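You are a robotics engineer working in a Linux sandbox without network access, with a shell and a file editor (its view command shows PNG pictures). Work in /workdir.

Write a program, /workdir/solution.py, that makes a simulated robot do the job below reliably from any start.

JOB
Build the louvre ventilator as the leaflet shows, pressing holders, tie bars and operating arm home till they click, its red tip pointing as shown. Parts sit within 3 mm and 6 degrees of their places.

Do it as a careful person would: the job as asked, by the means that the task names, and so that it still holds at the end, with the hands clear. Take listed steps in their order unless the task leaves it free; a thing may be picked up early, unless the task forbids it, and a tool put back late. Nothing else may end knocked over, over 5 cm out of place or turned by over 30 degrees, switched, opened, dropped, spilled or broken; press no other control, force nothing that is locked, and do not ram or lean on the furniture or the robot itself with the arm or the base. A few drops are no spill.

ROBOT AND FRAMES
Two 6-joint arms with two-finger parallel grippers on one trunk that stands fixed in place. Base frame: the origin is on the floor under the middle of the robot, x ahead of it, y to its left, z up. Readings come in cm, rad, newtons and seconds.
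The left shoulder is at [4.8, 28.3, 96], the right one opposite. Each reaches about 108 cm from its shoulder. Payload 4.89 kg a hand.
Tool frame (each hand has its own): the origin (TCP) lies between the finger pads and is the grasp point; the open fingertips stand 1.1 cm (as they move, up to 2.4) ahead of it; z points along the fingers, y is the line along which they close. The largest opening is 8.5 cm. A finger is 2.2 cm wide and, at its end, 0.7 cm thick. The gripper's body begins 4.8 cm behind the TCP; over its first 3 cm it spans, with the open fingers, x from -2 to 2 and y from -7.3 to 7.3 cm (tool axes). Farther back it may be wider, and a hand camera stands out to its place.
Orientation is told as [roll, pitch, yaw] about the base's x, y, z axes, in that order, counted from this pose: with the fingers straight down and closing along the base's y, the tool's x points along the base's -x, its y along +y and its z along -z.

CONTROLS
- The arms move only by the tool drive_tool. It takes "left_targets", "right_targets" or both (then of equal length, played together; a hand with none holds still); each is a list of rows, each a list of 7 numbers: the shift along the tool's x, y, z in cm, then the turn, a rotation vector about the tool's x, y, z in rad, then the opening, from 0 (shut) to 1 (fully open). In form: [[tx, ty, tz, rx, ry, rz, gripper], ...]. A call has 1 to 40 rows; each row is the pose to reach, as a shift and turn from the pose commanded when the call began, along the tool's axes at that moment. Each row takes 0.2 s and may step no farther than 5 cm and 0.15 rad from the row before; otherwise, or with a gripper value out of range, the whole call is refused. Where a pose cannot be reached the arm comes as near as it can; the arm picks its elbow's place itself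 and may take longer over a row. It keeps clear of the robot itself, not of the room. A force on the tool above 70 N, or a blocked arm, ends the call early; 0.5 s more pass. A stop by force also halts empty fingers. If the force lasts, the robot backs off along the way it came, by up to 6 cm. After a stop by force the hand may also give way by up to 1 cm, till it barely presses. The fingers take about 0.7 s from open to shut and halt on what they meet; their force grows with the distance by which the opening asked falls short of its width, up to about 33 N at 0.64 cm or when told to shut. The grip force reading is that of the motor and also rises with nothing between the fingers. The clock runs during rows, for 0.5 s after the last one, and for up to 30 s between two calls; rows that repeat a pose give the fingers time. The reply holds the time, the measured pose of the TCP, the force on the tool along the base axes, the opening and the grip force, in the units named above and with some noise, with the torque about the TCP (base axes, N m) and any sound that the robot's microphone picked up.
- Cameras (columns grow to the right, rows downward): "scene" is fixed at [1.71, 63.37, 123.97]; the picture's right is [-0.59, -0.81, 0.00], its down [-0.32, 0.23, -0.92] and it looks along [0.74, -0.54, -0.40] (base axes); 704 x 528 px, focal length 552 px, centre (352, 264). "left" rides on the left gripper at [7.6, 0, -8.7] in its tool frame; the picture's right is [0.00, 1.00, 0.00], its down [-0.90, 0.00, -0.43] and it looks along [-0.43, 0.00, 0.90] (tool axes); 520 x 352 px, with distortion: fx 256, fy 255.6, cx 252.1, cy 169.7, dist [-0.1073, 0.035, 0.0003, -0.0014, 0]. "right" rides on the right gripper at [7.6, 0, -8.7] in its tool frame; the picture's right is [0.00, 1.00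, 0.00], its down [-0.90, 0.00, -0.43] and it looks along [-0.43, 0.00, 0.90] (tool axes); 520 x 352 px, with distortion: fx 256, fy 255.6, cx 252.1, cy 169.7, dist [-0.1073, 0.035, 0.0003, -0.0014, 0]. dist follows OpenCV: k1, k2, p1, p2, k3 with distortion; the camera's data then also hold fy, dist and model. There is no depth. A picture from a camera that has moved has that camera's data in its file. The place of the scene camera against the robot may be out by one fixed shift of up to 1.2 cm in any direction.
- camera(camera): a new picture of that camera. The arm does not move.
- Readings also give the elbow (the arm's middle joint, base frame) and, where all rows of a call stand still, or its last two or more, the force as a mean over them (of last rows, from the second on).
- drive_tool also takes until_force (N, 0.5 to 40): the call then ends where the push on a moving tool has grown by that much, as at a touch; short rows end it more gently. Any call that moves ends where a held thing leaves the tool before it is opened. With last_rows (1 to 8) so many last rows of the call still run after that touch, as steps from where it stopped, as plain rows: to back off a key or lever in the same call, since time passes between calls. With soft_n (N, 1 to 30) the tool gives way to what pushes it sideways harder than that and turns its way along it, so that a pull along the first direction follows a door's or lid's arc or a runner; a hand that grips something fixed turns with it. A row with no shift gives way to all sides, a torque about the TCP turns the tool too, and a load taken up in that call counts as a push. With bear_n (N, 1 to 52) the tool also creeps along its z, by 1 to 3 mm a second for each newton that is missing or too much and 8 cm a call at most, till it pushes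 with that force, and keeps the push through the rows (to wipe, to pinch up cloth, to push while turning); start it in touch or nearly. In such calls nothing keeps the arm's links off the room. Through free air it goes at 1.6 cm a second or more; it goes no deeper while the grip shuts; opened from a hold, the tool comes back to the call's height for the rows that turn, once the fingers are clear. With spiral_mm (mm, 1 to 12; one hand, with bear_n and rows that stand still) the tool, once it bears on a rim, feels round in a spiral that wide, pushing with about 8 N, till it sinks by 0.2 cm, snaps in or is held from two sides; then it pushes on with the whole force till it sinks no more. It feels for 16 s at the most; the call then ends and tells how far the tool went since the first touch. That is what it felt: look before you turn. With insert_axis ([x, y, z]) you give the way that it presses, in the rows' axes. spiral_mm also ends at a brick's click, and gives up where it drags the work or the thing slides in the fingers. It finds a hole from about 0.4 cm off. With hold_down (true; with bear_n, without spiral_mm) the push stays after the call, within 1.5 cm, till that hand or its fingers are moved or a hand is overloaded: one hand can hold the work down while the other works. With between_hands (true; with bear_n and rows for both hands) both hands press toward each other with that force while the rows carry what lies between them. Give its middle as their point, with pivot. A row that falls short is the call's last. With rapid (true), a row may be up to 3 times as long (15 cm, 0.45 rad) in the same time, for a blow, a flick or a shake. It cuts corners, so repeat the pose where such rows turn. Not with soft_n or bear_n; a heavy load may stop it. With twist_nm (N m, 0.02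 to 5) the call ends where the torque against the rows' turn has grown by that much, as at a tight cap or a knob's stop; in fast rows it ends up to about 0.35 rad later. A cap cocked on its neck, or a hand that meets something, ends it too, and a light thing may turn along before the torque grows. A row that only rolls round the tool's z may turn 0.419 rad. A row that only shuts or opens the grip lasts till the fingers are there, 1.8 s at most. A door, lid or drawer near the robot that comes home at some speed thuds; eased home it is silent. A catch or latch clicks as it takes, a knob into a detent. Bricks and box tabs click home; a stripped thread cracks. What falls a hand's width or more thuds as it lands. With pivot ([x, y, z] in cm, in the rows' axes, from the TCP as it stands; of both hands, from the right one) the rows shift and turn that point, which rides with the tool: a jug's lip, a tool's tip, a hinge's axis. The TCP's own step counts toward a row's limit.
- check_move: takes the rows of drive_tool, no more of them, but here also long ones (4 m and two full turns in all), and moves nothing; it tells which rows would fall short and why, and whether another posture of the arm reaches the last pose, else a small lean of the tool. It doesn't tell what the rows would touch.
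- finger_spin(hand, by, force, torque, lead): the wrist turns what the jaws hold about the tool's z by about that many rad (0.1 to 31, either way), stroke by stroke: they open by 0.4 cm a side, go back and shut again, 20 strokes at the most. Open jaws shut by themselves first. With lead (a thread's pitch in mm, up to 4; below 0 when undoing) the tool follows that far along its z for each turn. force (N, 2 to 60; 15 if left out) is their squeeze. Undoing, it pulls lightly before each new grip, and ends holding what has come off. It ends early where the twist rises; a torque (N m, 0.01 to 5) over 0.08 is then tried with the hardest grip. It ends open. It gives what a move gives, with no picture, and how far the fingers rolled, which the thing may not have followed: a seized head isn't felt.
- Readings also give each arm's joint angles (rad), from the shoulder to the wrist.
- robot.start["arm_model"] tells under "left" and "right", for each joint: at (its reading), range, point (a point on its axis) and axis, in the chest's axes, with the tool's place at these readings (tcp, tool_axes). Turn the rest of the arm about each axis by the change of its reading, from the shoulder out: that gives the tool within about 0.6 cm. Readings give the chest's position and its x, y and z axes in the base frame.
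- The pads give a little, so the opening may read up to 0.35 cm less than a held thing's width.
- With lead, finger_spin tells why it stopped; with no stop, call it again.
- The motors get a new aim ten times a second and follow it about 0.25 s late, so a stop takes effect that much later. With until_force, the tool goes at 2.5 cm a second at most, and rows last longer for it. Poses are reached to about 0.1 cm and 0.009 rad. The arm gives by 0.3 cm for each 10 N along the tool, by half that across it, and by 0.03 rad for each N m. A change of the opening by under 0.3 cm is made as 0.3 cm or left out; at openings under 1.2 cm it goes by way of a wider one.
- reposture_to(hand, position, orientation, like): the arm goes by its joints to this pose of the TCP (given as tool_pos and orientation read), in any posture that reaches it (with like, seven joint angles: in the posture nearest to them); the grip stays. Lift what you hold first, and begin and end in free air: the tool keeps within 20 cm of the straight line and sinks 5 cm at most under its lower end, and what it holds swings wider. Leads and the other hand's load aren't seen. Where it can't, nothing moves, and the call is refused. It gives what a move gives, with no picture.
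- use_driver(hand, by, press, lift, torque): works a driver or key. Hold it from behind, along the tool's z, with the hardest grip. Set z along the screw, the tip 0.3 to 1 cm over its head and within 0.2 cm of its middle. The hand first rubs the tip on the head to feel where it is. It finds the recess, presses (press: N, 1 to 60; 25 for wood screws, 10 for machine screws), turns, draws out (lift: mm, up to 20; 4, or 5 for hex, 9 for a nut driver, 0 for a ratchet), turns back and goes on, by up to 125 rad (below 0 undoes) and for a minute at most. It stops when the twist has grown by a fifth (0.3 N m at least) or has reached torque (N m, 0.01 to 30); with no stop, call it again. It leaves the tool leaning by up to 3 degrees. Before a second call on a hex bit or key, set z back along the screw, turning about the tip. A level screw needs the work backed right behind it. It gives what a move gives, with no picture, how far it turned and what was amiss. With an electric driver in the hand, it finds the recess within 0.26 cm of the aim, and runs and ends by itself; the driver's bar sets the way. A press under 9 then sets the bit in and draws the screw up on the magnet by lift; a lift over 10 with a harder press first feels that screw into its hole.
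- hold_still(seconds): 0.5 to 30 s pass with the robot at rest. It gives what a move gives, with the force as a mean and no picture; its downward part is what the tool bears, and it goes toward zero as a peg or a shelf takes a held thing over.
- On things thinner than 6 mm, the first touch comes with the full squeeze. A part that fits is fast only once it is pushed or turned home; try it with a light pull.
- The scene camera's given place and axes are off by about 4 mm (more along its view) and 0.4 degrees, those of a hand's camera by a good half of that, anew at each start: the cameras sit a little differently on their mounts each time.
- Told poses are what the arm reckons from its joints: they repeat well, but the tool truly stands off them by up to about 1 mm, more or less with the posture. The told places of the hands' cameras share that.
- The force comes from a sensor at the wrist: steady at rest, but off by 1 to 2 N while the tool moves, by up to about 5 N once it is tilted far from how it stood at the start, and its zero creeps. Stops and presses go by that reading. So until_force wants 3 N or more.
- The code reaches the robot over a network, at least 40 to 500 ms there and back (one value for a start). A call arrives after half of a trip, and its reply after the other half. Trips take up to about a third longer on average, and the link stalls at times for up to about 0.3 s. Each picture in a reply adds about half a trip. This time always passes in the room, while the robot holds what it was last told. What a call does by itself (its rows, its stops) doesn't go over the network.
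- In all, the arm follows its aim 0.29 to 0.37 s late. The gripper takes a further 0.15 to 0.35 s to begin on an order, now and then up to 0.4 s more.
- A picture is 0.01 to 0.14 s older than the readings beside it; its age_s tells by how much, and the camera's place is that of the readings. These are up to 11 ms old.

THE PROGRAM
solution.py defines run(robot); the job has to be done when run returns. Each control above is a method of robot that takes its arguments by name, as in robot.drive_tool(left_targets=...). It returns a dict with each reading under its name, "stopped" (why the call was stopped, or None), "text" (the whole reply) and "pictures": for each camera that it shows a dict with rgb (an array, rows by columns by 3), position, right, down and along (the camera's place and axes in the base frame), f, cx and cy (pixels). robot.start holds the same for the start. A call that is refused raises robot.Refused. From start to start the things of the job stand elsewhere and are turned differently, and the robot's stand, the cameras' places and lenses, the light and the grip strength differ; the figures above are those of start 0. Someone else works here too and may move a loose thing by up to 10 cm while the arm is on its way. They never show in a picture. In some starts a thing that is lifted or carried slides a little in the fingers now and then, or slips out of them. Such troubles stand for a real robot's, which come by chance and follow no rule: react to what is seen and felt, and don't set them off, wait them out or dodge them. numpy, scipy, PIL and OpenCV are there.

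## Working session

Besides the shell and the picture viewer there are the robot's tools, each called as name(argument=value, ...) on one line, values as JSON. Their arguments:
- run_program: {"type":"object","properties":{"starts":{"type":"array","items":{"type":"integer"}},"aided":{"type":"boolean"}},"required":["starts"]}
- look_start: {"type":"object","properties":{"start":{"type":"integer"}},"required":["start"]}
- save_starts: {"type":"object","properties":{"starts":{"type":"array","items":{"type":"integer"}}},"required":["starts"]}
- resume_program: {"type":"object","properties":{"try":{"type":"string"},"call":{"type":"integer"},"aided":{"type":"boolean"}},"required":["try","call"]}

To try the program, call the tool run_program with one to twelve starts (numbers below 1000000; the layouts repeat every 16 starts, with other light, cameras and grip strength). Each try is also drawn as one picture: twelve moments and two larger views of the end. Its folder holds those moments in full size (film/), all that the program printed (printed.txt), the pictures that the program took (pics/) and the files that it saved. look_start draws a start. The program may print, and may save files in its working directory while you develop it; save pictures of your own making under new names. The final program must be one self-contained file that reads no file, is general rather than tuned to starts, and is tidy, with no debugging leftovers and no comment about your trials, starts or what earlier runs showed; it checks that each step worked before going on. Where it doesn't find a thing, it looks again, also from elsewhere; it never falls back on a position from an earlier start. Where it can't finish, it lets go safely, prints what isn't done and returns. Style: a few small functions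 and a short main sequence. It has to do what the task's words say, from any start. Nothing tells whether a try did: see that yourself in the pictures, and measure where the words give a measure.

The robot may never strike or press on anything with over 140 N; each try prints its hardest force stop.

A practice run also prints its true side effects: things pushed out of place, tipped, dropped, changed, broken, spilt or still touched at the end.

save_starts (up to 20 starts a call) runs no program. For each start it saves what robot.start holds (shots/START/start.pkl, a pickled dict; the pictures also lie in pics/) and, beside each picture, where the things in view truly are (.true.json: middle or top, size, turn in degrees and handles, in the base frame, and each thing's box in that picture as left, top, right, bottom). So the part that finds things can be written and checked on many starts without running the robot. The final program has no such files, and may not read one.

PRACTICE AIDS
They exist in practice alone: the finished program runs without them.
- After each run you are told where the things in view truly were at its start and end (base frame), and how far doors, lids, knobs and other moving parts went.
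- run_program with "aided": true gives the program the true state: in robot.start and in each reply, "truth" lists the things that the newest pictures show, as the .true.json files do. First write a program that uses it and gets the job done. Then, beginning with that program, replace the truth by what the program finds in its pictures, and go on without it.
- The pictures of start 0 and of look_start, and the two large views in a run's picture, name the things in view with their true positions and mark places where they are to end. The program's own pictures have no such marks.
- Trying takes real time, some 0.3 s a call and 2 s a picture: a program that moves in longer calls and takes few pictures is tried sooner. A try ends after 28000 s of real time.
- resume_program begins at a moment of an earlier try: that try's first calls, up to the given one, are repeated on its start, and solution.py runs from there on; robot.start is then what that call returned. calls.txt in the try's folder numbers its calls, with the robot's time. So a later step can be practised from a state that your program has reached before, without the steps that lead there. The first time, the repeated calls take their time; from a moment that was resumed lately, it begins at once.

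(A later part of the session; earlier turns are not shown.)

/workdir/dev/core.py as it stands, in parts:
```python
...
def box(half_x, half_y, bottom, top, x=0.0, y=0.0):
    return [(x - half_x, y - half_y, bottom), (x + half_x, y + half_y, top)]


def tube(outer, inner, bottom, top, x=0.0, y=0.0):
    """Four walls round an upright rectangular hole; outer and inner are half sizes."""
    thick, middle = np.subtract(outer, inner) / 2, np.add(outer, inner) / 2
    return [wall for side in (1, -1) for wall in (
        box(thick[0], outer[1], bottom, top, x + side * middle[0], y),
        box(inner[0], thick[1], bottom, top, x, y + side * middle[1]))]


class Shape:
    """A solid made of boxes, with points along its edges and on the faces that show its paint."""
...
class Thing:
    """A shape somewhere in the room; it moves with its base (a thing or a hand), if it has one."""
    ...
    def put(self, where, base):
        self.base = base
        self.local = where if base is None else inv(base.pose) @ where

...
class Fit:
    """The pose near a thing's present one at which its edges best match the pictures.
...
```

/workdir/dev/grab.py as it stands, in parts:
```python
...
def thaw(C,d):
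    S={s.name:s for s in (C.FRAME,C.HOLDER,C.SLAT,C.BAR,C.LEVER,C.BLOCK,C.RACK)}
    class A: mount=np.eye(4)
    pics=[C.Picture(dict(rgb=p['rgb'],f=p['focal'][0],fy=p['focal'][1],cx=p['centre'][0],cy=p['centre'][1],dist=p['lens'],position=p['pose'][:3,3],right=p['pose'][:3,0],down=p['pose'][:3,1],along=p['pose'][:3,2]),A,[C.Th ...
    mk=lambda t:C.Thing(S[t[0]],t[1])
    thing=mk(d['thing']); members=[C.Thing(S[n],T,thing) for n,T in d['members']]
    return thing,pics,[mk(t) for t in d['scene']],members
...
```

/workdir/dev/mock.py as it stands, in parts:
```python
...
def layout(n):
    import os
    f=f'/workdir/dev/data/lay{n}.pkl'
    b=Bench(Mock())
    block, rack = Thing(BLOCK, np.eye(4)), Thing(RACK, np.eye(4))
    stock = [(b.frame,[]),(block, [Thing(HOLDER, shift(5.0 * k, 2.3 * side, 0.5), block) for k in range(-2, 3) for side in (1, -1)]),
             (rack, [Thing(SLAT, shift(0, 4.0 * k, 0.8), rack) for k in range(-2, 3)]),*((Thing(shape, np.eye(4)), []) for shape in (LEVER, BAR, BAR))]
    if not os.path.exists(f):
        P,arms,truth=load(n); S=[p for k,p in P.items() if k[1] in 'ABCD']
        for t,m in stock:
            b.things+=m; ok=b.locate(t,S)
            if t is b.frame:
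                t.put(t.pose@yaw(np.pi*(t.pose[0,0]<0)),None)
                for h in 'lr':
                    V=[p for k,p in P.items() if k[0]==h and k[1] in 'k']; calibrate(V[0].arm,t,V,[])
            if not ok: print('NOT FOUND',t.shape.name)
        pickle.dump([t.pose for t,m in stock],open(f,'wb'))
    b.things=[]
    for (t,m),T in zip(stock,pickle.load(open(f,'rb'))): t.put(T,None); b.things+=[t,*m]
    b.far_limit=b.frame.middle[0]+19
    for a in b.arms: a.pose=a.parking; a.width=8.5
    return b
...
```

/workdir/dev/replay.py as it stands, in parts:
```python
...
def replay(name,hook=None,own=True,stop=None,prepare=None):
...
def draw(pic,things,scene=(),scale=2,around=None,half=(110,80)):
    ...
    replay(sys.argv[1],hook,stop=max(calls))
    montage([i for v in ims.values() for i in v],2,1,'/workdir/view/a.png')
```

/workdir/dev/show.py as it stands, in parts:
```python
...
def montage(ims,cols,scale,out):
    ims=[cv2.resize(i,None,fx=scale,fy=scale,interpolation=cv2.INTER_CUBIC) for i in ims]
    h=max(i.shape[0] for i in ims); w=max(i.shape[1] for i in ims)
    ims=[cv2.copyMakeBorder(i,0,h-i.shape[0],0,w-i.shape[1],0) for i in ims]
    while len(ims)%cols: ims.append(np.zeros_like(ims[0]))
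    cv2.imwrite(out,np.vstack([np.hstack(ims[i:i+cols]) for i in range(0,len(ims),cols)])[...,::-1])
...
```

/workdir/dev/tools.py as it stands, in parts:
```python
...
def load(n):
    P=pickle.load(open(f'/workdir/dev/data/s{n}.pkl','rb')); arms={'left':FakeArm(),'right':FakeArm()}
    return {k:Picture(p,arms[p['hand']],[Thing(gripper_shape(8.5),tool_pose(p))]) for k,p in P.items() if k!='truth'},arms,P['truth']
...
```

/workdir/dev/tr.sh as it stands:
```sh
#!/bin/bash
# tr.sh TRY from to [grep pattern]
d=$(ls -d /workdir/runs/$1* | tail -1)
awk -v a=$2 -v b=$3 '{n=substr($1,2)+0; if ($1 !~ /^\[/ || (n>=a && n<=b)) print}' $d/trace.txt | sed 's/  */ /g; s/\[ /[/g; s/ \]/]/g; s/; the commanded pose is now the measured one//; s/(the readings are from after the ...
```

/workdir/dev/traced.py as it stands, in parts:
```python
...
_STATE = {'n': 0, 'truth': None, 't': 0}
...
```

```bash
cd /workdir; dev/tr.sh 019 495 700 | cut -c1-140 | head -100
```

```text
[495] drive r [83.35 -38.48 89.74 -5.26 -23.42 -12.38] miss [0.09 -0. 0.02] F [-0.9 0. -0.6] [0. -0.08 0.01] w 1.40 
[495] take 0.1s
[496] drive l [51.95 51.95 105.98 0.11 -0.17 -0.11] miss [-0.05 -0.05 -0.02] F [1.3 1.1 0.1] [-0.18 0.17 -0.02] w 8.52 
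[498] drive r [83.74 1.07 92.53 23.89 -0.15 90.18] miss [-0.05 -0.08 -0.04] F [-0.8 -1.6 -0.6] [0.18 -0.16 -0.02] w 1.40 
[499] fit frame p1/1 n710 s0.58 w0.54 [76.95 5.08 74. 0. 0. 0.02] d [-0.03 0.06 0. 0. 0. -0.] 
[499] fit frame p1/1 n710 s0.58 w0.54 [76.95 5.08 74. 0. 0. 0.03] d [-0.03 0.06 0. 0. 0. 0.] 
[500] drive l [67.64 5.13 105.01 -0.22 -37.01 0.] miss [0.07 0.06 0.06] F [0.7 1.2 -2.2] [-0.17 -0.1 -0.09] w 8.52 
[500] watcher True 0.2s
[501] drive r [88.27 1.2 90.57 24.29 0.03 90.07] miss [0.01 -0.01 -0.] F [-0.5 -1.1 0.] [0.08 -0.08 0.01] w 1.40 
[503] fit frame p1/1 n1009 s0.56 w0.51 [76.93 5.04 73.99 -0.02 0.02 0.02] d [-0.02 -0.04 -0.01 -0.02 0.02 0.] 
[503] fit tie bar p2/2 n207 s0.79 w0.79 [88.2 5.14 87.83 0.31 0. -89.89] d [-0.06 0.07 0.02 0.13 0. 0.04] 
[503] fit tie bar p2/2 n207 s0.79 w0.79 [88.2 5.14 87.83 0.31 0. -89.89] d [-0.06 0.07 0.02 0.14 0. 0.04] 
[503] measure_hold 0.10929767524810374 0.1s
[503] line_up 0.9s
[504] drive r [88.36 1.23 88.7 24.29 0.03 90.07] miss [0.04 0.08 -0.01] F [-0.8 -1.1 -0.3] [0.1 -0.14 0.] w 1.40 
[505] drive r [88.28 1.12 88.73 23.78 -0.04 90.18] miss [-0.04 -0.03 0.02] F [0. -1.3 -0.1] [0.11 -0.02 0.04] w 1.40 
[506] drive r [88.38 1.14 88.7 23.72 -0.17 89.73] miss [0.06 -0.01 -0.01] F [-0.3 -0.9 -0.5] [0.08 -0.06 0.03] w 1.40 
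[507] drive r [88.32 1.17 88.19 24.13 0.27 89.44] miss [0. 0.02 0.03] F [-0.6 -1.1 -0.2] [0.1 -0.12 0.03] w 1.40 
[508] drive r [88.3 1.17 87.87 24.18 0.05 90.13] miss [-0.02 0.02 0.01] F [-0.5 -1. -0.2] [0.07 -0.09 0.01] w 1.40 
[508] feel_in 0.0s
[509] drive r [88.32 1.07 87.51 24.18 0.05 90.13] miss [0.01 -0.09 -0.01] F [-0.5 -1.3 0.1] [0.1 -0.1 0.01] w 1.40 
[510] drive r [88.35 1.14 87.32 24.12 -0.15 90.18] miss [0.03 0.01 0.16] F [-0.8 -1.4 3.6] [0.34 -0.05 -0.06] w 1.40 
[511] drive r [88.35 1.13 87.31 23.89 -0.33 89.9] miss [0.02 -0.02 0.34] F [-2.5 -1.8 9.7] [0.36 0.02 0.1] w 1.40 
[512] drive r [88.34 1.15 87.3 23.89 -0.44 89.9] miss [0.01 0.01 0.34] F [-1.3 -2.1 13.8] [0.15 -0.2 0.] w 1.40 
[513] TEXT heard: snap
[513] drive r [88.31 1.11 87.18 24.18 -0.33 89.9] miss [-0.02 -0.04 0.23] F [-1.6 -1.2 18.8] [0.11 -0.04 0.04] w 1.40 
[514] drive r [88.31 1.12 87.19 24.01 -0.2 89.78] miss [0. 0.01 -0.95] F [2.1 -2.3 2.5] [0.27 -0.17 0.08] w 1.40 
[514] push_down True 0.0s
[515] drive r [88.3 1.24 87.11 23.89 0.29 89.61] miss [-0.01 0.12 -0.08] F [-0.1 -1. 0.5] [0.09 -0.04 0.04] w 2.08 
[516] drive r [88.22 1.2 90.62 23.89 0.29 89.61] miss [-0.08 -0.04 0.01] F [-0.4 -1.4 -0.2] [0.2 -0.08 0.01] w 2.08 
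[517] drive r [88.22 1.2 90.61 23.89 0.29 89.61] miss [0. 0. -0.01] F [-0.4 -1.2 -0.2] [0.18 -0.08 0.01] w 8.52 
[518] fit frame p1/1 n531 s0.59 w0.55 [76.96 5.07 74. 0. 0. 0.02] d [0.01 -0.02 0. 0. 0. -0.] 
[518] fit frame p1/1 n531 s0.60 w0.55 [76.95 5.07 74. 0. 0. -0.02] d [0.01 -0.02 0. 0. 0. -0.04] 
[519] fit frame p1/1 n1037 s0.55 w0.52 [76.93 5.05 73.97 -0.01 0.02 -0.01] d [-0.02 -0.01 -0.03 -0.01 0.02 -0.03] 
[519] fit tie bar p2/2 n226 s0.67 w0.62 [88.26 5.03 84.48 0.12 -0. -90.06] d [-0.01 -0.02 -0.02 0.12 -0. -0.03] 
[519] is_seated True 0.0s
[519] FILLED far tie bar [88.26 5.03 84.48 0.12 -0. -90.06] t 1025
[519] choose ('right', array([97.49, -31.24, 74. , 0. , 0. , -0.]), 'hold', array([-3.63, 0. , 2.76, 0. , -12. , 0.]), 3.1) 0.3s
[521] drive r [93.87 -31.22 89.58 0.14 -12.2 0.11] miss [0.01 0.02 -0.02] F [-0.6 -0.2 0.2] [0.02 -0.06 0.05] w 8.52 
[522] fit tie bar p1/1 n91 s0.81 w0.81 [97.51 -31.24 74. 0. 0. 0.03] d [0.01 -0. 0. 0. 0. 0.04] ERR [0.01 0.06 0.] 0
[523] drive r [93.91 -31.29 89.62 0.06 -11.69 -0.29] miss [0.03 -0.04 0.04] F [-1.3 -0.1 0.4] [0.01 -0.14 0.02] w 2.56 
[524] drive r [93.9 -31.27 77.26 0.11 -11.97 -0.] miss [0.02 -0.02 -0.] F [-0.8 -0.5 1.] [0.06 -0.07 0.06] w 2.56 
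[525] drive r [93.87 -31.14 76.75 0.11 -11.97 -0.] miss [-0.01 0.11 -0.01] F [-0.7 -0.7 0.5] [0.08 -0.08 0.05] w 2.56 
[526] drive r [93.91 -31.25 76.74 -0.38 -12.09 0.11] miss [0.03 -0. -0.02] F [-1. -0.1 0.7] [0. -0.1 0.03] w 2.56 
[527] drive r [93.93 -31.34 76.77 -0.38 -12.09 0.11] miss [0.02 -0.09 0.03] F [-1. -0.7 0.5] [0.08 -0.13 0.03] w 1.40 
[528] drive r [93.86 -31.33 89.74 -0.38 -12.09 0.11] miss [-0.1 0.01 -0.01] F [-0.8 0. -0.5] [0.01 -0.08 0.01] w 1.40 
[528] take 0.1s
[529] drive l [51.83 51.95 106.03 0.23 -0.11 0.11] miss [-0.17 -0.05 0.03] F [0.6 0.4 0.1] [-0.06 0.08 0.] w 8.52 
[531] drive r [61.18 8.6 92.58 -12.03 -0.2 -89.61] miss [0.06 -0.05 0.04] F [-0.4 -0.8 -0.3] [0.17 -0.05 0.03] w 1.40 
[532] fit frame p1/1 n558 s0.55 w0.56 [77.02 5.05 74. 0. 0. 0.02] d [0.07 -0.01 0. 0. 0. -0.] 
[532] fit frame p1/1 n558 s0.55 w0.56 [77.02 5.05 74. 0. 0. 0.05] d [0.07 -0.01 0. 0. 0. 0.03] 
[533] drive l [37.98 5.02 108.79 -0.05 -37.3 0.52] miss [0.09 -0.02 0.17] F [0.8 1.2 -2.9] [-0.18 -0.15 -0.1] w 8.52 
[533] watcher True 0.1s
[534] drive r [65.68 8.61 90.5 -12.03 -0.09 -90.13] miss [-0.01 -0.03 -0.04] F [-0.8 -0.4 -0.2] [0.08 -0.09 0.03] w 1.40 
[536] fit frame p1/1 n1403 s0.53 w0.51 [77.03 5.02 73.9 0.01 0.02 -0.01] d [0.01 -0.04 -0.1 0.01 0.02 -0.03] 
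[536] fit tie bar p2/2 n217 s0.73 w0.73 [65.68 5.09 87.82 0.22 -0.11 -90.] d [0. 0.07 0.06 0.16 -0. 0.1] ERR [-0.02 0.09 0.02] 1
[536] fit tie bar p2/2 n217 s0.73 w0.73 [65.68 5.09 87.82 0.23 -0.11 -90.] d [0. 0.08 0.06 0.17 -0. 0.1] ERR [-0.02 0.09 0.02] 1
[536] measure_hold 0.12542408860347645 0.1s
[536] line_up 0.6s
[537] drive r [65.68 8.6 88.64 -12.38 0.18 -89.5] miss [-0.01 0.03 0.02] F [-0.8 -0.3 -0.4] [0.08 -0.11 0.06] w 1.40 
[538] drive r [65.67 8.6 88.63 -12.2 -0.14 -90.13] miss [-0.02 0.03 0.01] F [-0.9 -0.2 -0.2] [0.07 -0.12 0.05] w 1.40 
[539] drive r [65.71 8.52 88.07 -12.32 0.29 -90.01] miss [0.02 -0.05 -0.] F [-0.5 0.2 -0.1] [0.06 -0.05 0.03] w 1.40 
[540] drive r [65.67 8.57 87.76 -12.2 -0.23 -89.73] miss [-0.02 -0. -0.01] F [-0.3 -0.7 0.] [0.11 -0.07 0.01] w 1.40 
[540] feel_in 0.0s
[541] drive r [65.69 8.57 87.43 -12.2 -0.23 -89.73] miss [0.01 -0. 0.02] F [-0.4 -0.1 -0.2] [0.06 -0.07 0.02] w 1.40 
[542] drive r [65.71 8.61 87.28 -12.2 0.4 -90.01] miss [0.02 0.04 0.2] F [-0.8 0. 4.7] [-0.02 -0.05 0.07] w 1.40 
[543] drive r [65.69 8.65 87.27 -12.32 -0.25 -90.18] miss [-0. 0.07 0.34] F [0.3 -0.7 11.9] [0.13 0.07 0.08] w 1.40 
[544] drive r [65.72 8.65 87.26 -12.32 -0.25 -89.9] miss [0.03 0.05 0.34] F [-0.4 0.5 17.3] [0.03 0.04 -0.09] w 1.40 
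[545] drive r [65.74 8.62 87.22 -12.37 -0.28 -89.78] miss [0.04 0.02 0.31] F [-1.4 -0.1 21.9] [-0.13 -0.06 0.03] w 1.40 
[546] TEXT heard: snap
[546] drive r [65.67 8.6 87.15 -12.37 -0.39 -89.78] miss [-0.03 0.01 0.28] F [-2.6 -1.8 29.1] [-0.09 -0.05 -0.01] w 1.40 
[547] drive r [65.67 8.6 87.16 -12.32 -0.29 -89.73] miss [0. 0. -1.51] F [1.8 3. 0.4] [0.08 -0.27 -0.01] w 1.40 
[547] push_down True 0.0s
[548] drive r [65.67 8.6 87.15 -12.32 -0.28 -89.78] miss [0. 0. -0.01] F [-0.5 0. 0.6] [0.03 -0.07 0.04] w 2.08 
[549] drive r [65.62 8.42 90.7 -12.43 0.34 -90.24] miss [-0.05 -0.18 0.05] F [-1. -0.3 0.] [0.05 -0.11 0.04] w 2.08 
[550] drive r [65.61 8.42 90.67 -12.09 0.43 -90.13] miss [-0.01 0. -0.03] F [-0.1 -0.6 -0.2] [0.07 0.01 0.01] w 8.48 
[551] fit frame p1/1 n577 s0.57 w0.56 [77.06 5.06 74. 0. 0. 0.02] d [0.04 0.01 0. 0. 0. -0.] 
[551] fit frame p1/1 n577 s0.57 w0.56 [77.06 5.06 74. 0. 0. 0.04] d [0.04 0. 0. 0. 0. 0.01] 
[552] fit frame p1/1 n1609 s0.53 w0.52 [77.01 5.01 73.9 0.01 0.01 -0.05] d [-0.05 -0.05 -0.1 0.01 0.01 -0.07] 
[552] fit tie bar p2/2 n229 s0.61 w0.59 [65.75 5.07 84.46 0.1 0. -89.81] d [0.02 0.02 -0.04 0.1 0. 0.] ERR [0.05 0.07 0.06] 0
[552] is_seated True 0.0s
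[552] FILLED near tie bar [65.75 5.07 84.46 0.1 0. -89.81] t 1092
[552] choose ('right', array([58.91, -27.86, 74. , 0. , 0. , 66.03]), 'hold', array([0., 0., 3., 0., 0., 0.]), 0.0) 0.0s
[554] drive r [58.89 -27.89 89.44 -0.24 0.17 65.83] miss [-0.02 -0.03 0.02] F [-0.4 0.1 0.2] [-0.02 -0.04 0.03] w 8.48 
[555] fit operating arm p1/1 n137 s0.63 w0.61 [58.91 -27.81 74. 0. 0. 66.15] d [-0. 0.05 0. 0. 0. 0.12] 
[556] drive r [58.87 -27.8 89.45 -0.12 -0.26 66.29] miss [-0.04 0.01 0.01] F [-0.2 -0.5 0.2] [0.07 -0.03 0.02] w 2.72 
[557] drive r [58.92 -27.79 77.48 0.41 -0.06 66.29] miss [0.01 0.02 -0.02] F [-0.4 -0.7 0.2] [0.11 -0.05 0.03] w 2.72 
[558] drive r [58.93 -27.77 76.99 -0.19 0.27 65.78] miss [0.02 0.04 -0.01] F [-0.2 -0.8 0.5] [0.12 -0.03 0.04] w 2.72 
[559] drive r [58.93 -27.77 76.99 -0.19 0.27 65.78] miss [0. 0. 0.] F [-0.5 -0.6 0.4] [0.09 -0.08 0.03] w 1.60 
[560] drive r [58.91 -27.78 90. -0.19 0.27 65.78] miss [-0.04 -0.05 0.02] F [-0.5 -0.8 -0.1] [0.12 -0.07 0.01] w 1.60 
[560] take 0.1s
[561] drive r [72.16 -12.94 89.86 0. 0.52 -0.17] miss [0.05 0. -0.13] F [-1. -1.1 -0.2] [0.14 -0.15 0.02] w 1.60 
[562] fit frame p1/1 n457 s0.59 w0.54 [76.97 5.08 74. 0. 0. 0.02] d [-0.09 0.02 0. 0. 0. -0.] 
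[562] fit frame p1/1 n457 s0.60 w0.56 [76.93 5.11 74. 0. 0. 0.24] d [-0.13 0.05 0. 0. 0. 0.21] 
[564] drive l [82.59 2.97 101.54 -23.4 10.7 -114.19] miss [-0.02 0.01 0.01] F [0.4 1.2 0.1] [-0.17 0.05 0.] w 8.52 
[564] watcher True 0.1s
[565] drive r [72.06 -12.97 83.32 0. 0.52 -0.11] miss [0.04 -0.05 0.03] F [-0.3 -0.9 0.4] [0.13 -0.05 0.03] w 1.60 
[566] fit frame p1/1 n319 s0.52 w0.54 [77.01 5.09 74. 0. 0. 0.02] d [0.04 0.01 0. 0. 0. -0.] 
[566] fit frame p1/1 n319 s0.52 w0.49 [77.02 5.08 74. 0. 0. -0.03] d [0.05 -0. 0. 0. 0. -0.06] 
[567] fit frame p1/1 n890 s0.59 w0.58 [77.03 5.01 74.01 0.01 0.01 0.04] d [0.01 -0.08 0.01 0.01 0.01 0.02] 
```

```bash
cd /workdir; dev/tr.sh 019 567 700 | cut -c1-140; cd dev; python3 grab.py 019 >/dev/null; python3 - <<'E'
from grab import *
import core as C
from show import montage
D=[d for d in pickle.load(open('data/fits019.pkl','rb')) if d['thing'][0]=='operating arm']
ims=[]
for d in D[:2]:
    t,pics,scene,_=thaw(C,d); t.put(d['pose'],None)
    ims+=[draw(p,[t],scene,3,t.middle,(110,100)) for p in pics]
ims.append(draw(pics[0],[],scene,1))
montage(ims,2,1,'/workdir/view/a.png')
E
```

```text
[567] fit frame p1/1 n890 s0.59 w0.58 [77.03 5.01 74.01 0.01 0.01 0.04] d [0.01 -0.08 0.01 0.01 0.01 0.02] 
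[567] fit operating arm p2/2 n200 s0.38 w0.31 [71.89 -12.93 80.4 0. 0.6 -0.11] d [-0.12 0.04 0.07 0. 0.37 -0.] 
[567] fit operating arm p2/2 n200 s0.39 w0.36 [71.82 -12.92 80.5 0. 2.49 -0.11] d [-0.19 0.05 0.17 0. 2.26 -0.] 
[567] !! measure_hold Trouble cannot see how the operating arm sits in the fingers
[567] !! line_up Trouble cannot see how the operating arm sits in the fingers
[567] !! fill Trouble cannot see how the operating arm sits in the fingers
[569] drive l [52.14 52.05 106.01 0.12 0.23 -0.4] miss [0.14 0.05 0.01] F [1. 1.4 0.2] [-0.2 0.13 0.01] w 8.52 
[570] drive r [51.87 -51.91 106.03 -0.29 -0.11 -0.11] miss [-0.13 0.09 0.03] F [-0.4 -0.2 -0.1] [0.03 -0.05 0.01] w 1.60 
```

View /workdir/view/a.png

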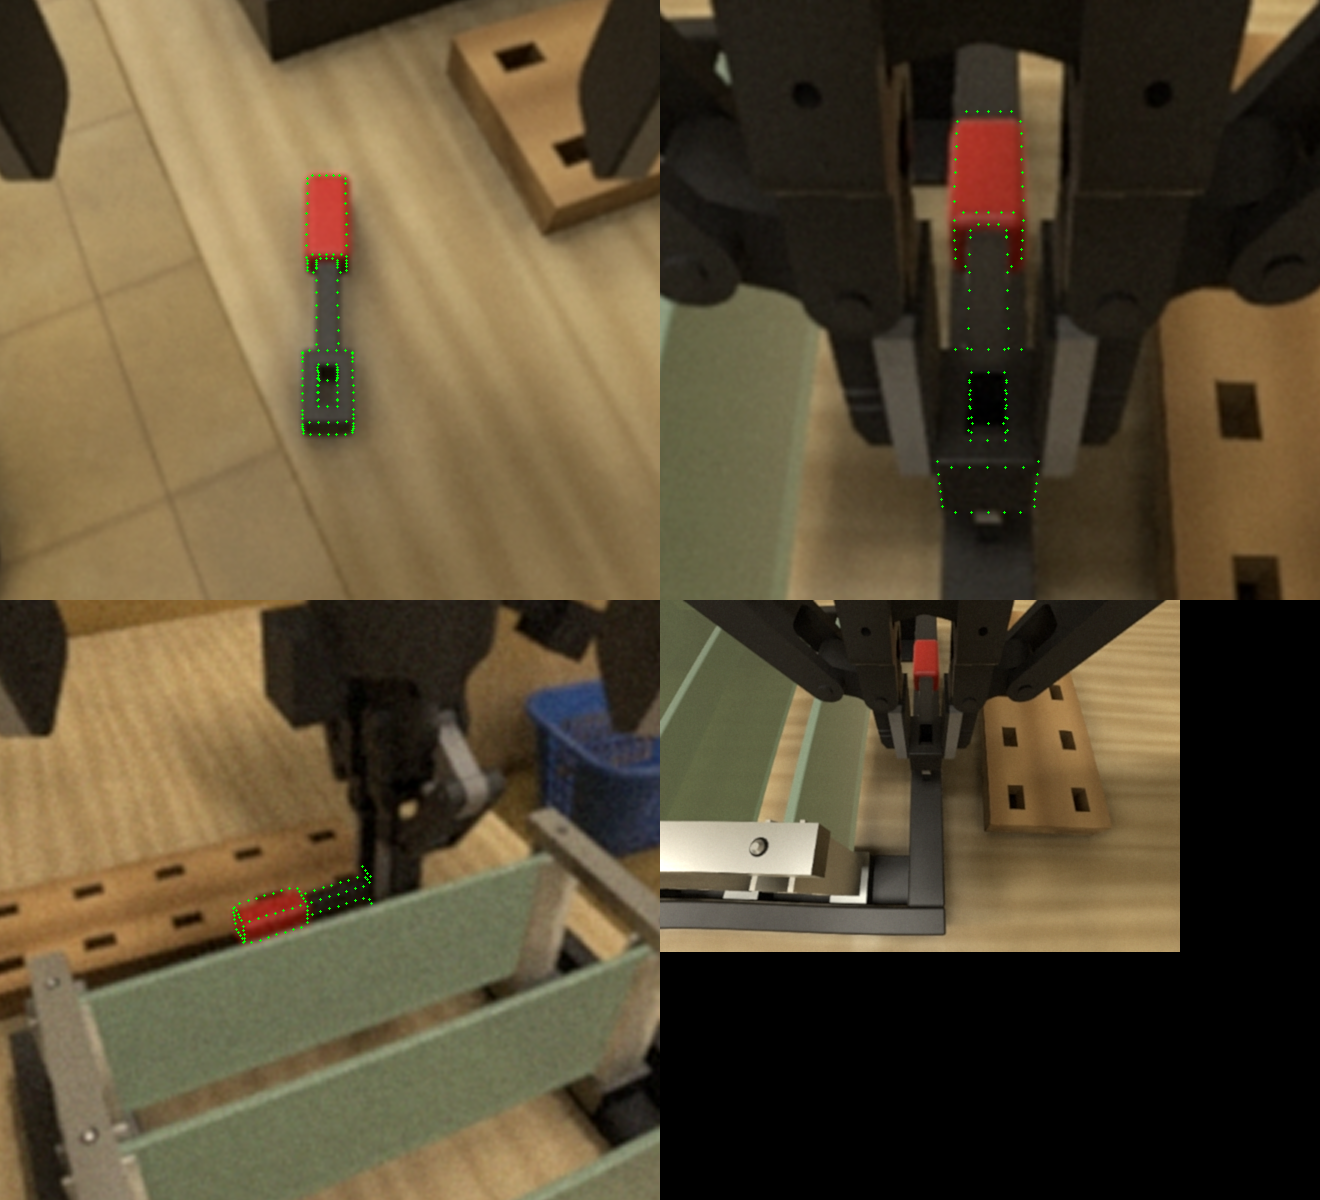

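```bash
cd /workdir/dev; cat > t7.py <<'E'
from grab import *
import core as C
from show import montage
np.set_printoptions(precision=2,suppress=True,linewidth=150)
D=[d for d in pickle.load(open('data/fits019.pkl','rb')) if d['thing'][0]=='operating arm']
sets=[]
t,pics,scene,_=thaw(C,D[0]); sets.append((D[0]['pose'],pics,scene,(.2,.2,0,0,0,.02)))
t,pics,scene,_=thaw(C,D[1]); sets.append((D[1]['pose'],pics[:1],scene,(.3,.1,.2,0,.02,.01)))
# the in-hand picture from higher up
got=[]
m=replay('019',lambda m,fit,thing,pictures,scene,members: got.append((pictures[0],[x.pose for x in scene if x.shape.name=='operating arm'][0])) if m._STATE['n']==562 else None,stop=563)
sets.append((got[0][1],[got[0][0]],[],(.3,.1,.2,0,.02,.01)))
import tools
for n in (1,3,7,9,13):
    P,arms,truth=tools.load(n); S=[p for k,p in P.items() if k[0]=='r' and k[1] in 'AD']
    T=pickle.load(open(f'data/lay{n}.pkl','rb'))[3]
    for p in S[:1]: sets.append((T,[p],[],(.6,.6,0,0,0,.05)))
names='x0 x1 tw tz0 tz1 sw sz0 sz1 hx hy hz ox oy'.split()
v=np.array([4.7,7.9,.68,0,1.4,.36,.3,1.1,1.18,.79,1.5,.68,.31])
def shape(v):
    x0,x1,tw,tz0,tz1,sw,sz0,sz1,hx,hy,hz,ox,oy=v
    return C.Shape('l',[C.box((x1-x0)/2,tw,tz0,tz1,x=(x0+x1)/2),C.box((x0-hx)/2,sw,sz0,sz1,x=(x0+hx)/2),*C.tube((hx,hy),(ox,oy),0,hz)])
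def score(v,keep=False):
    sh=shape(v); out=[]
    for k,(T,pics,scene,sp) in enumerate(sets):
        f=C.Fit(C.Thing(sh,T),pics,[],sp,axes=T); out.append(f.support)
        if keep: sets[k]=(f.pose,pics,scene,sp)
    return np.array(out)
w=np.array([3,2,3,1,1,1,1,1.])
print(score(v,True))
for rnd in range(3):
    for k in range(len(v)):
        if names[k] in ('hy',): continue
        ds=np.array([-.12,-.06,0,.06,.12])/(1+rnd*.7); sc=[score(v+np.eye(len(v))[k]*d)@w for d in ds]; v[k]+=ds[np.argmax(sc)]
    print(dict(zip(names,v.round(2).tolist())),score(v,True))
ims=[]
for T,pics,scene,sp in sets[:3]:
    t=C.Thing(shape(v),T); ims.append(draw(pics[0],[t],[],5,t.middle,(45,85)))
montage(ims,3,1,'/workdir/view/a.png')
E
python3 t7.py
```

```text
calls 563 t 1124 real 4 cpu 7Traceback (most recent call last):
  File "/workdir/dev/t7.py", line 16, in <module>
    T=pickle.load(open(f'data/lay{n}.pkl','rb'))[3]
                  ~~~~^^^^^^^^^^^^^^^^^^^^^^^^^
FileNotFoundError: [Errno 2] No such file or directory: 'data/lay1.pkl'
```

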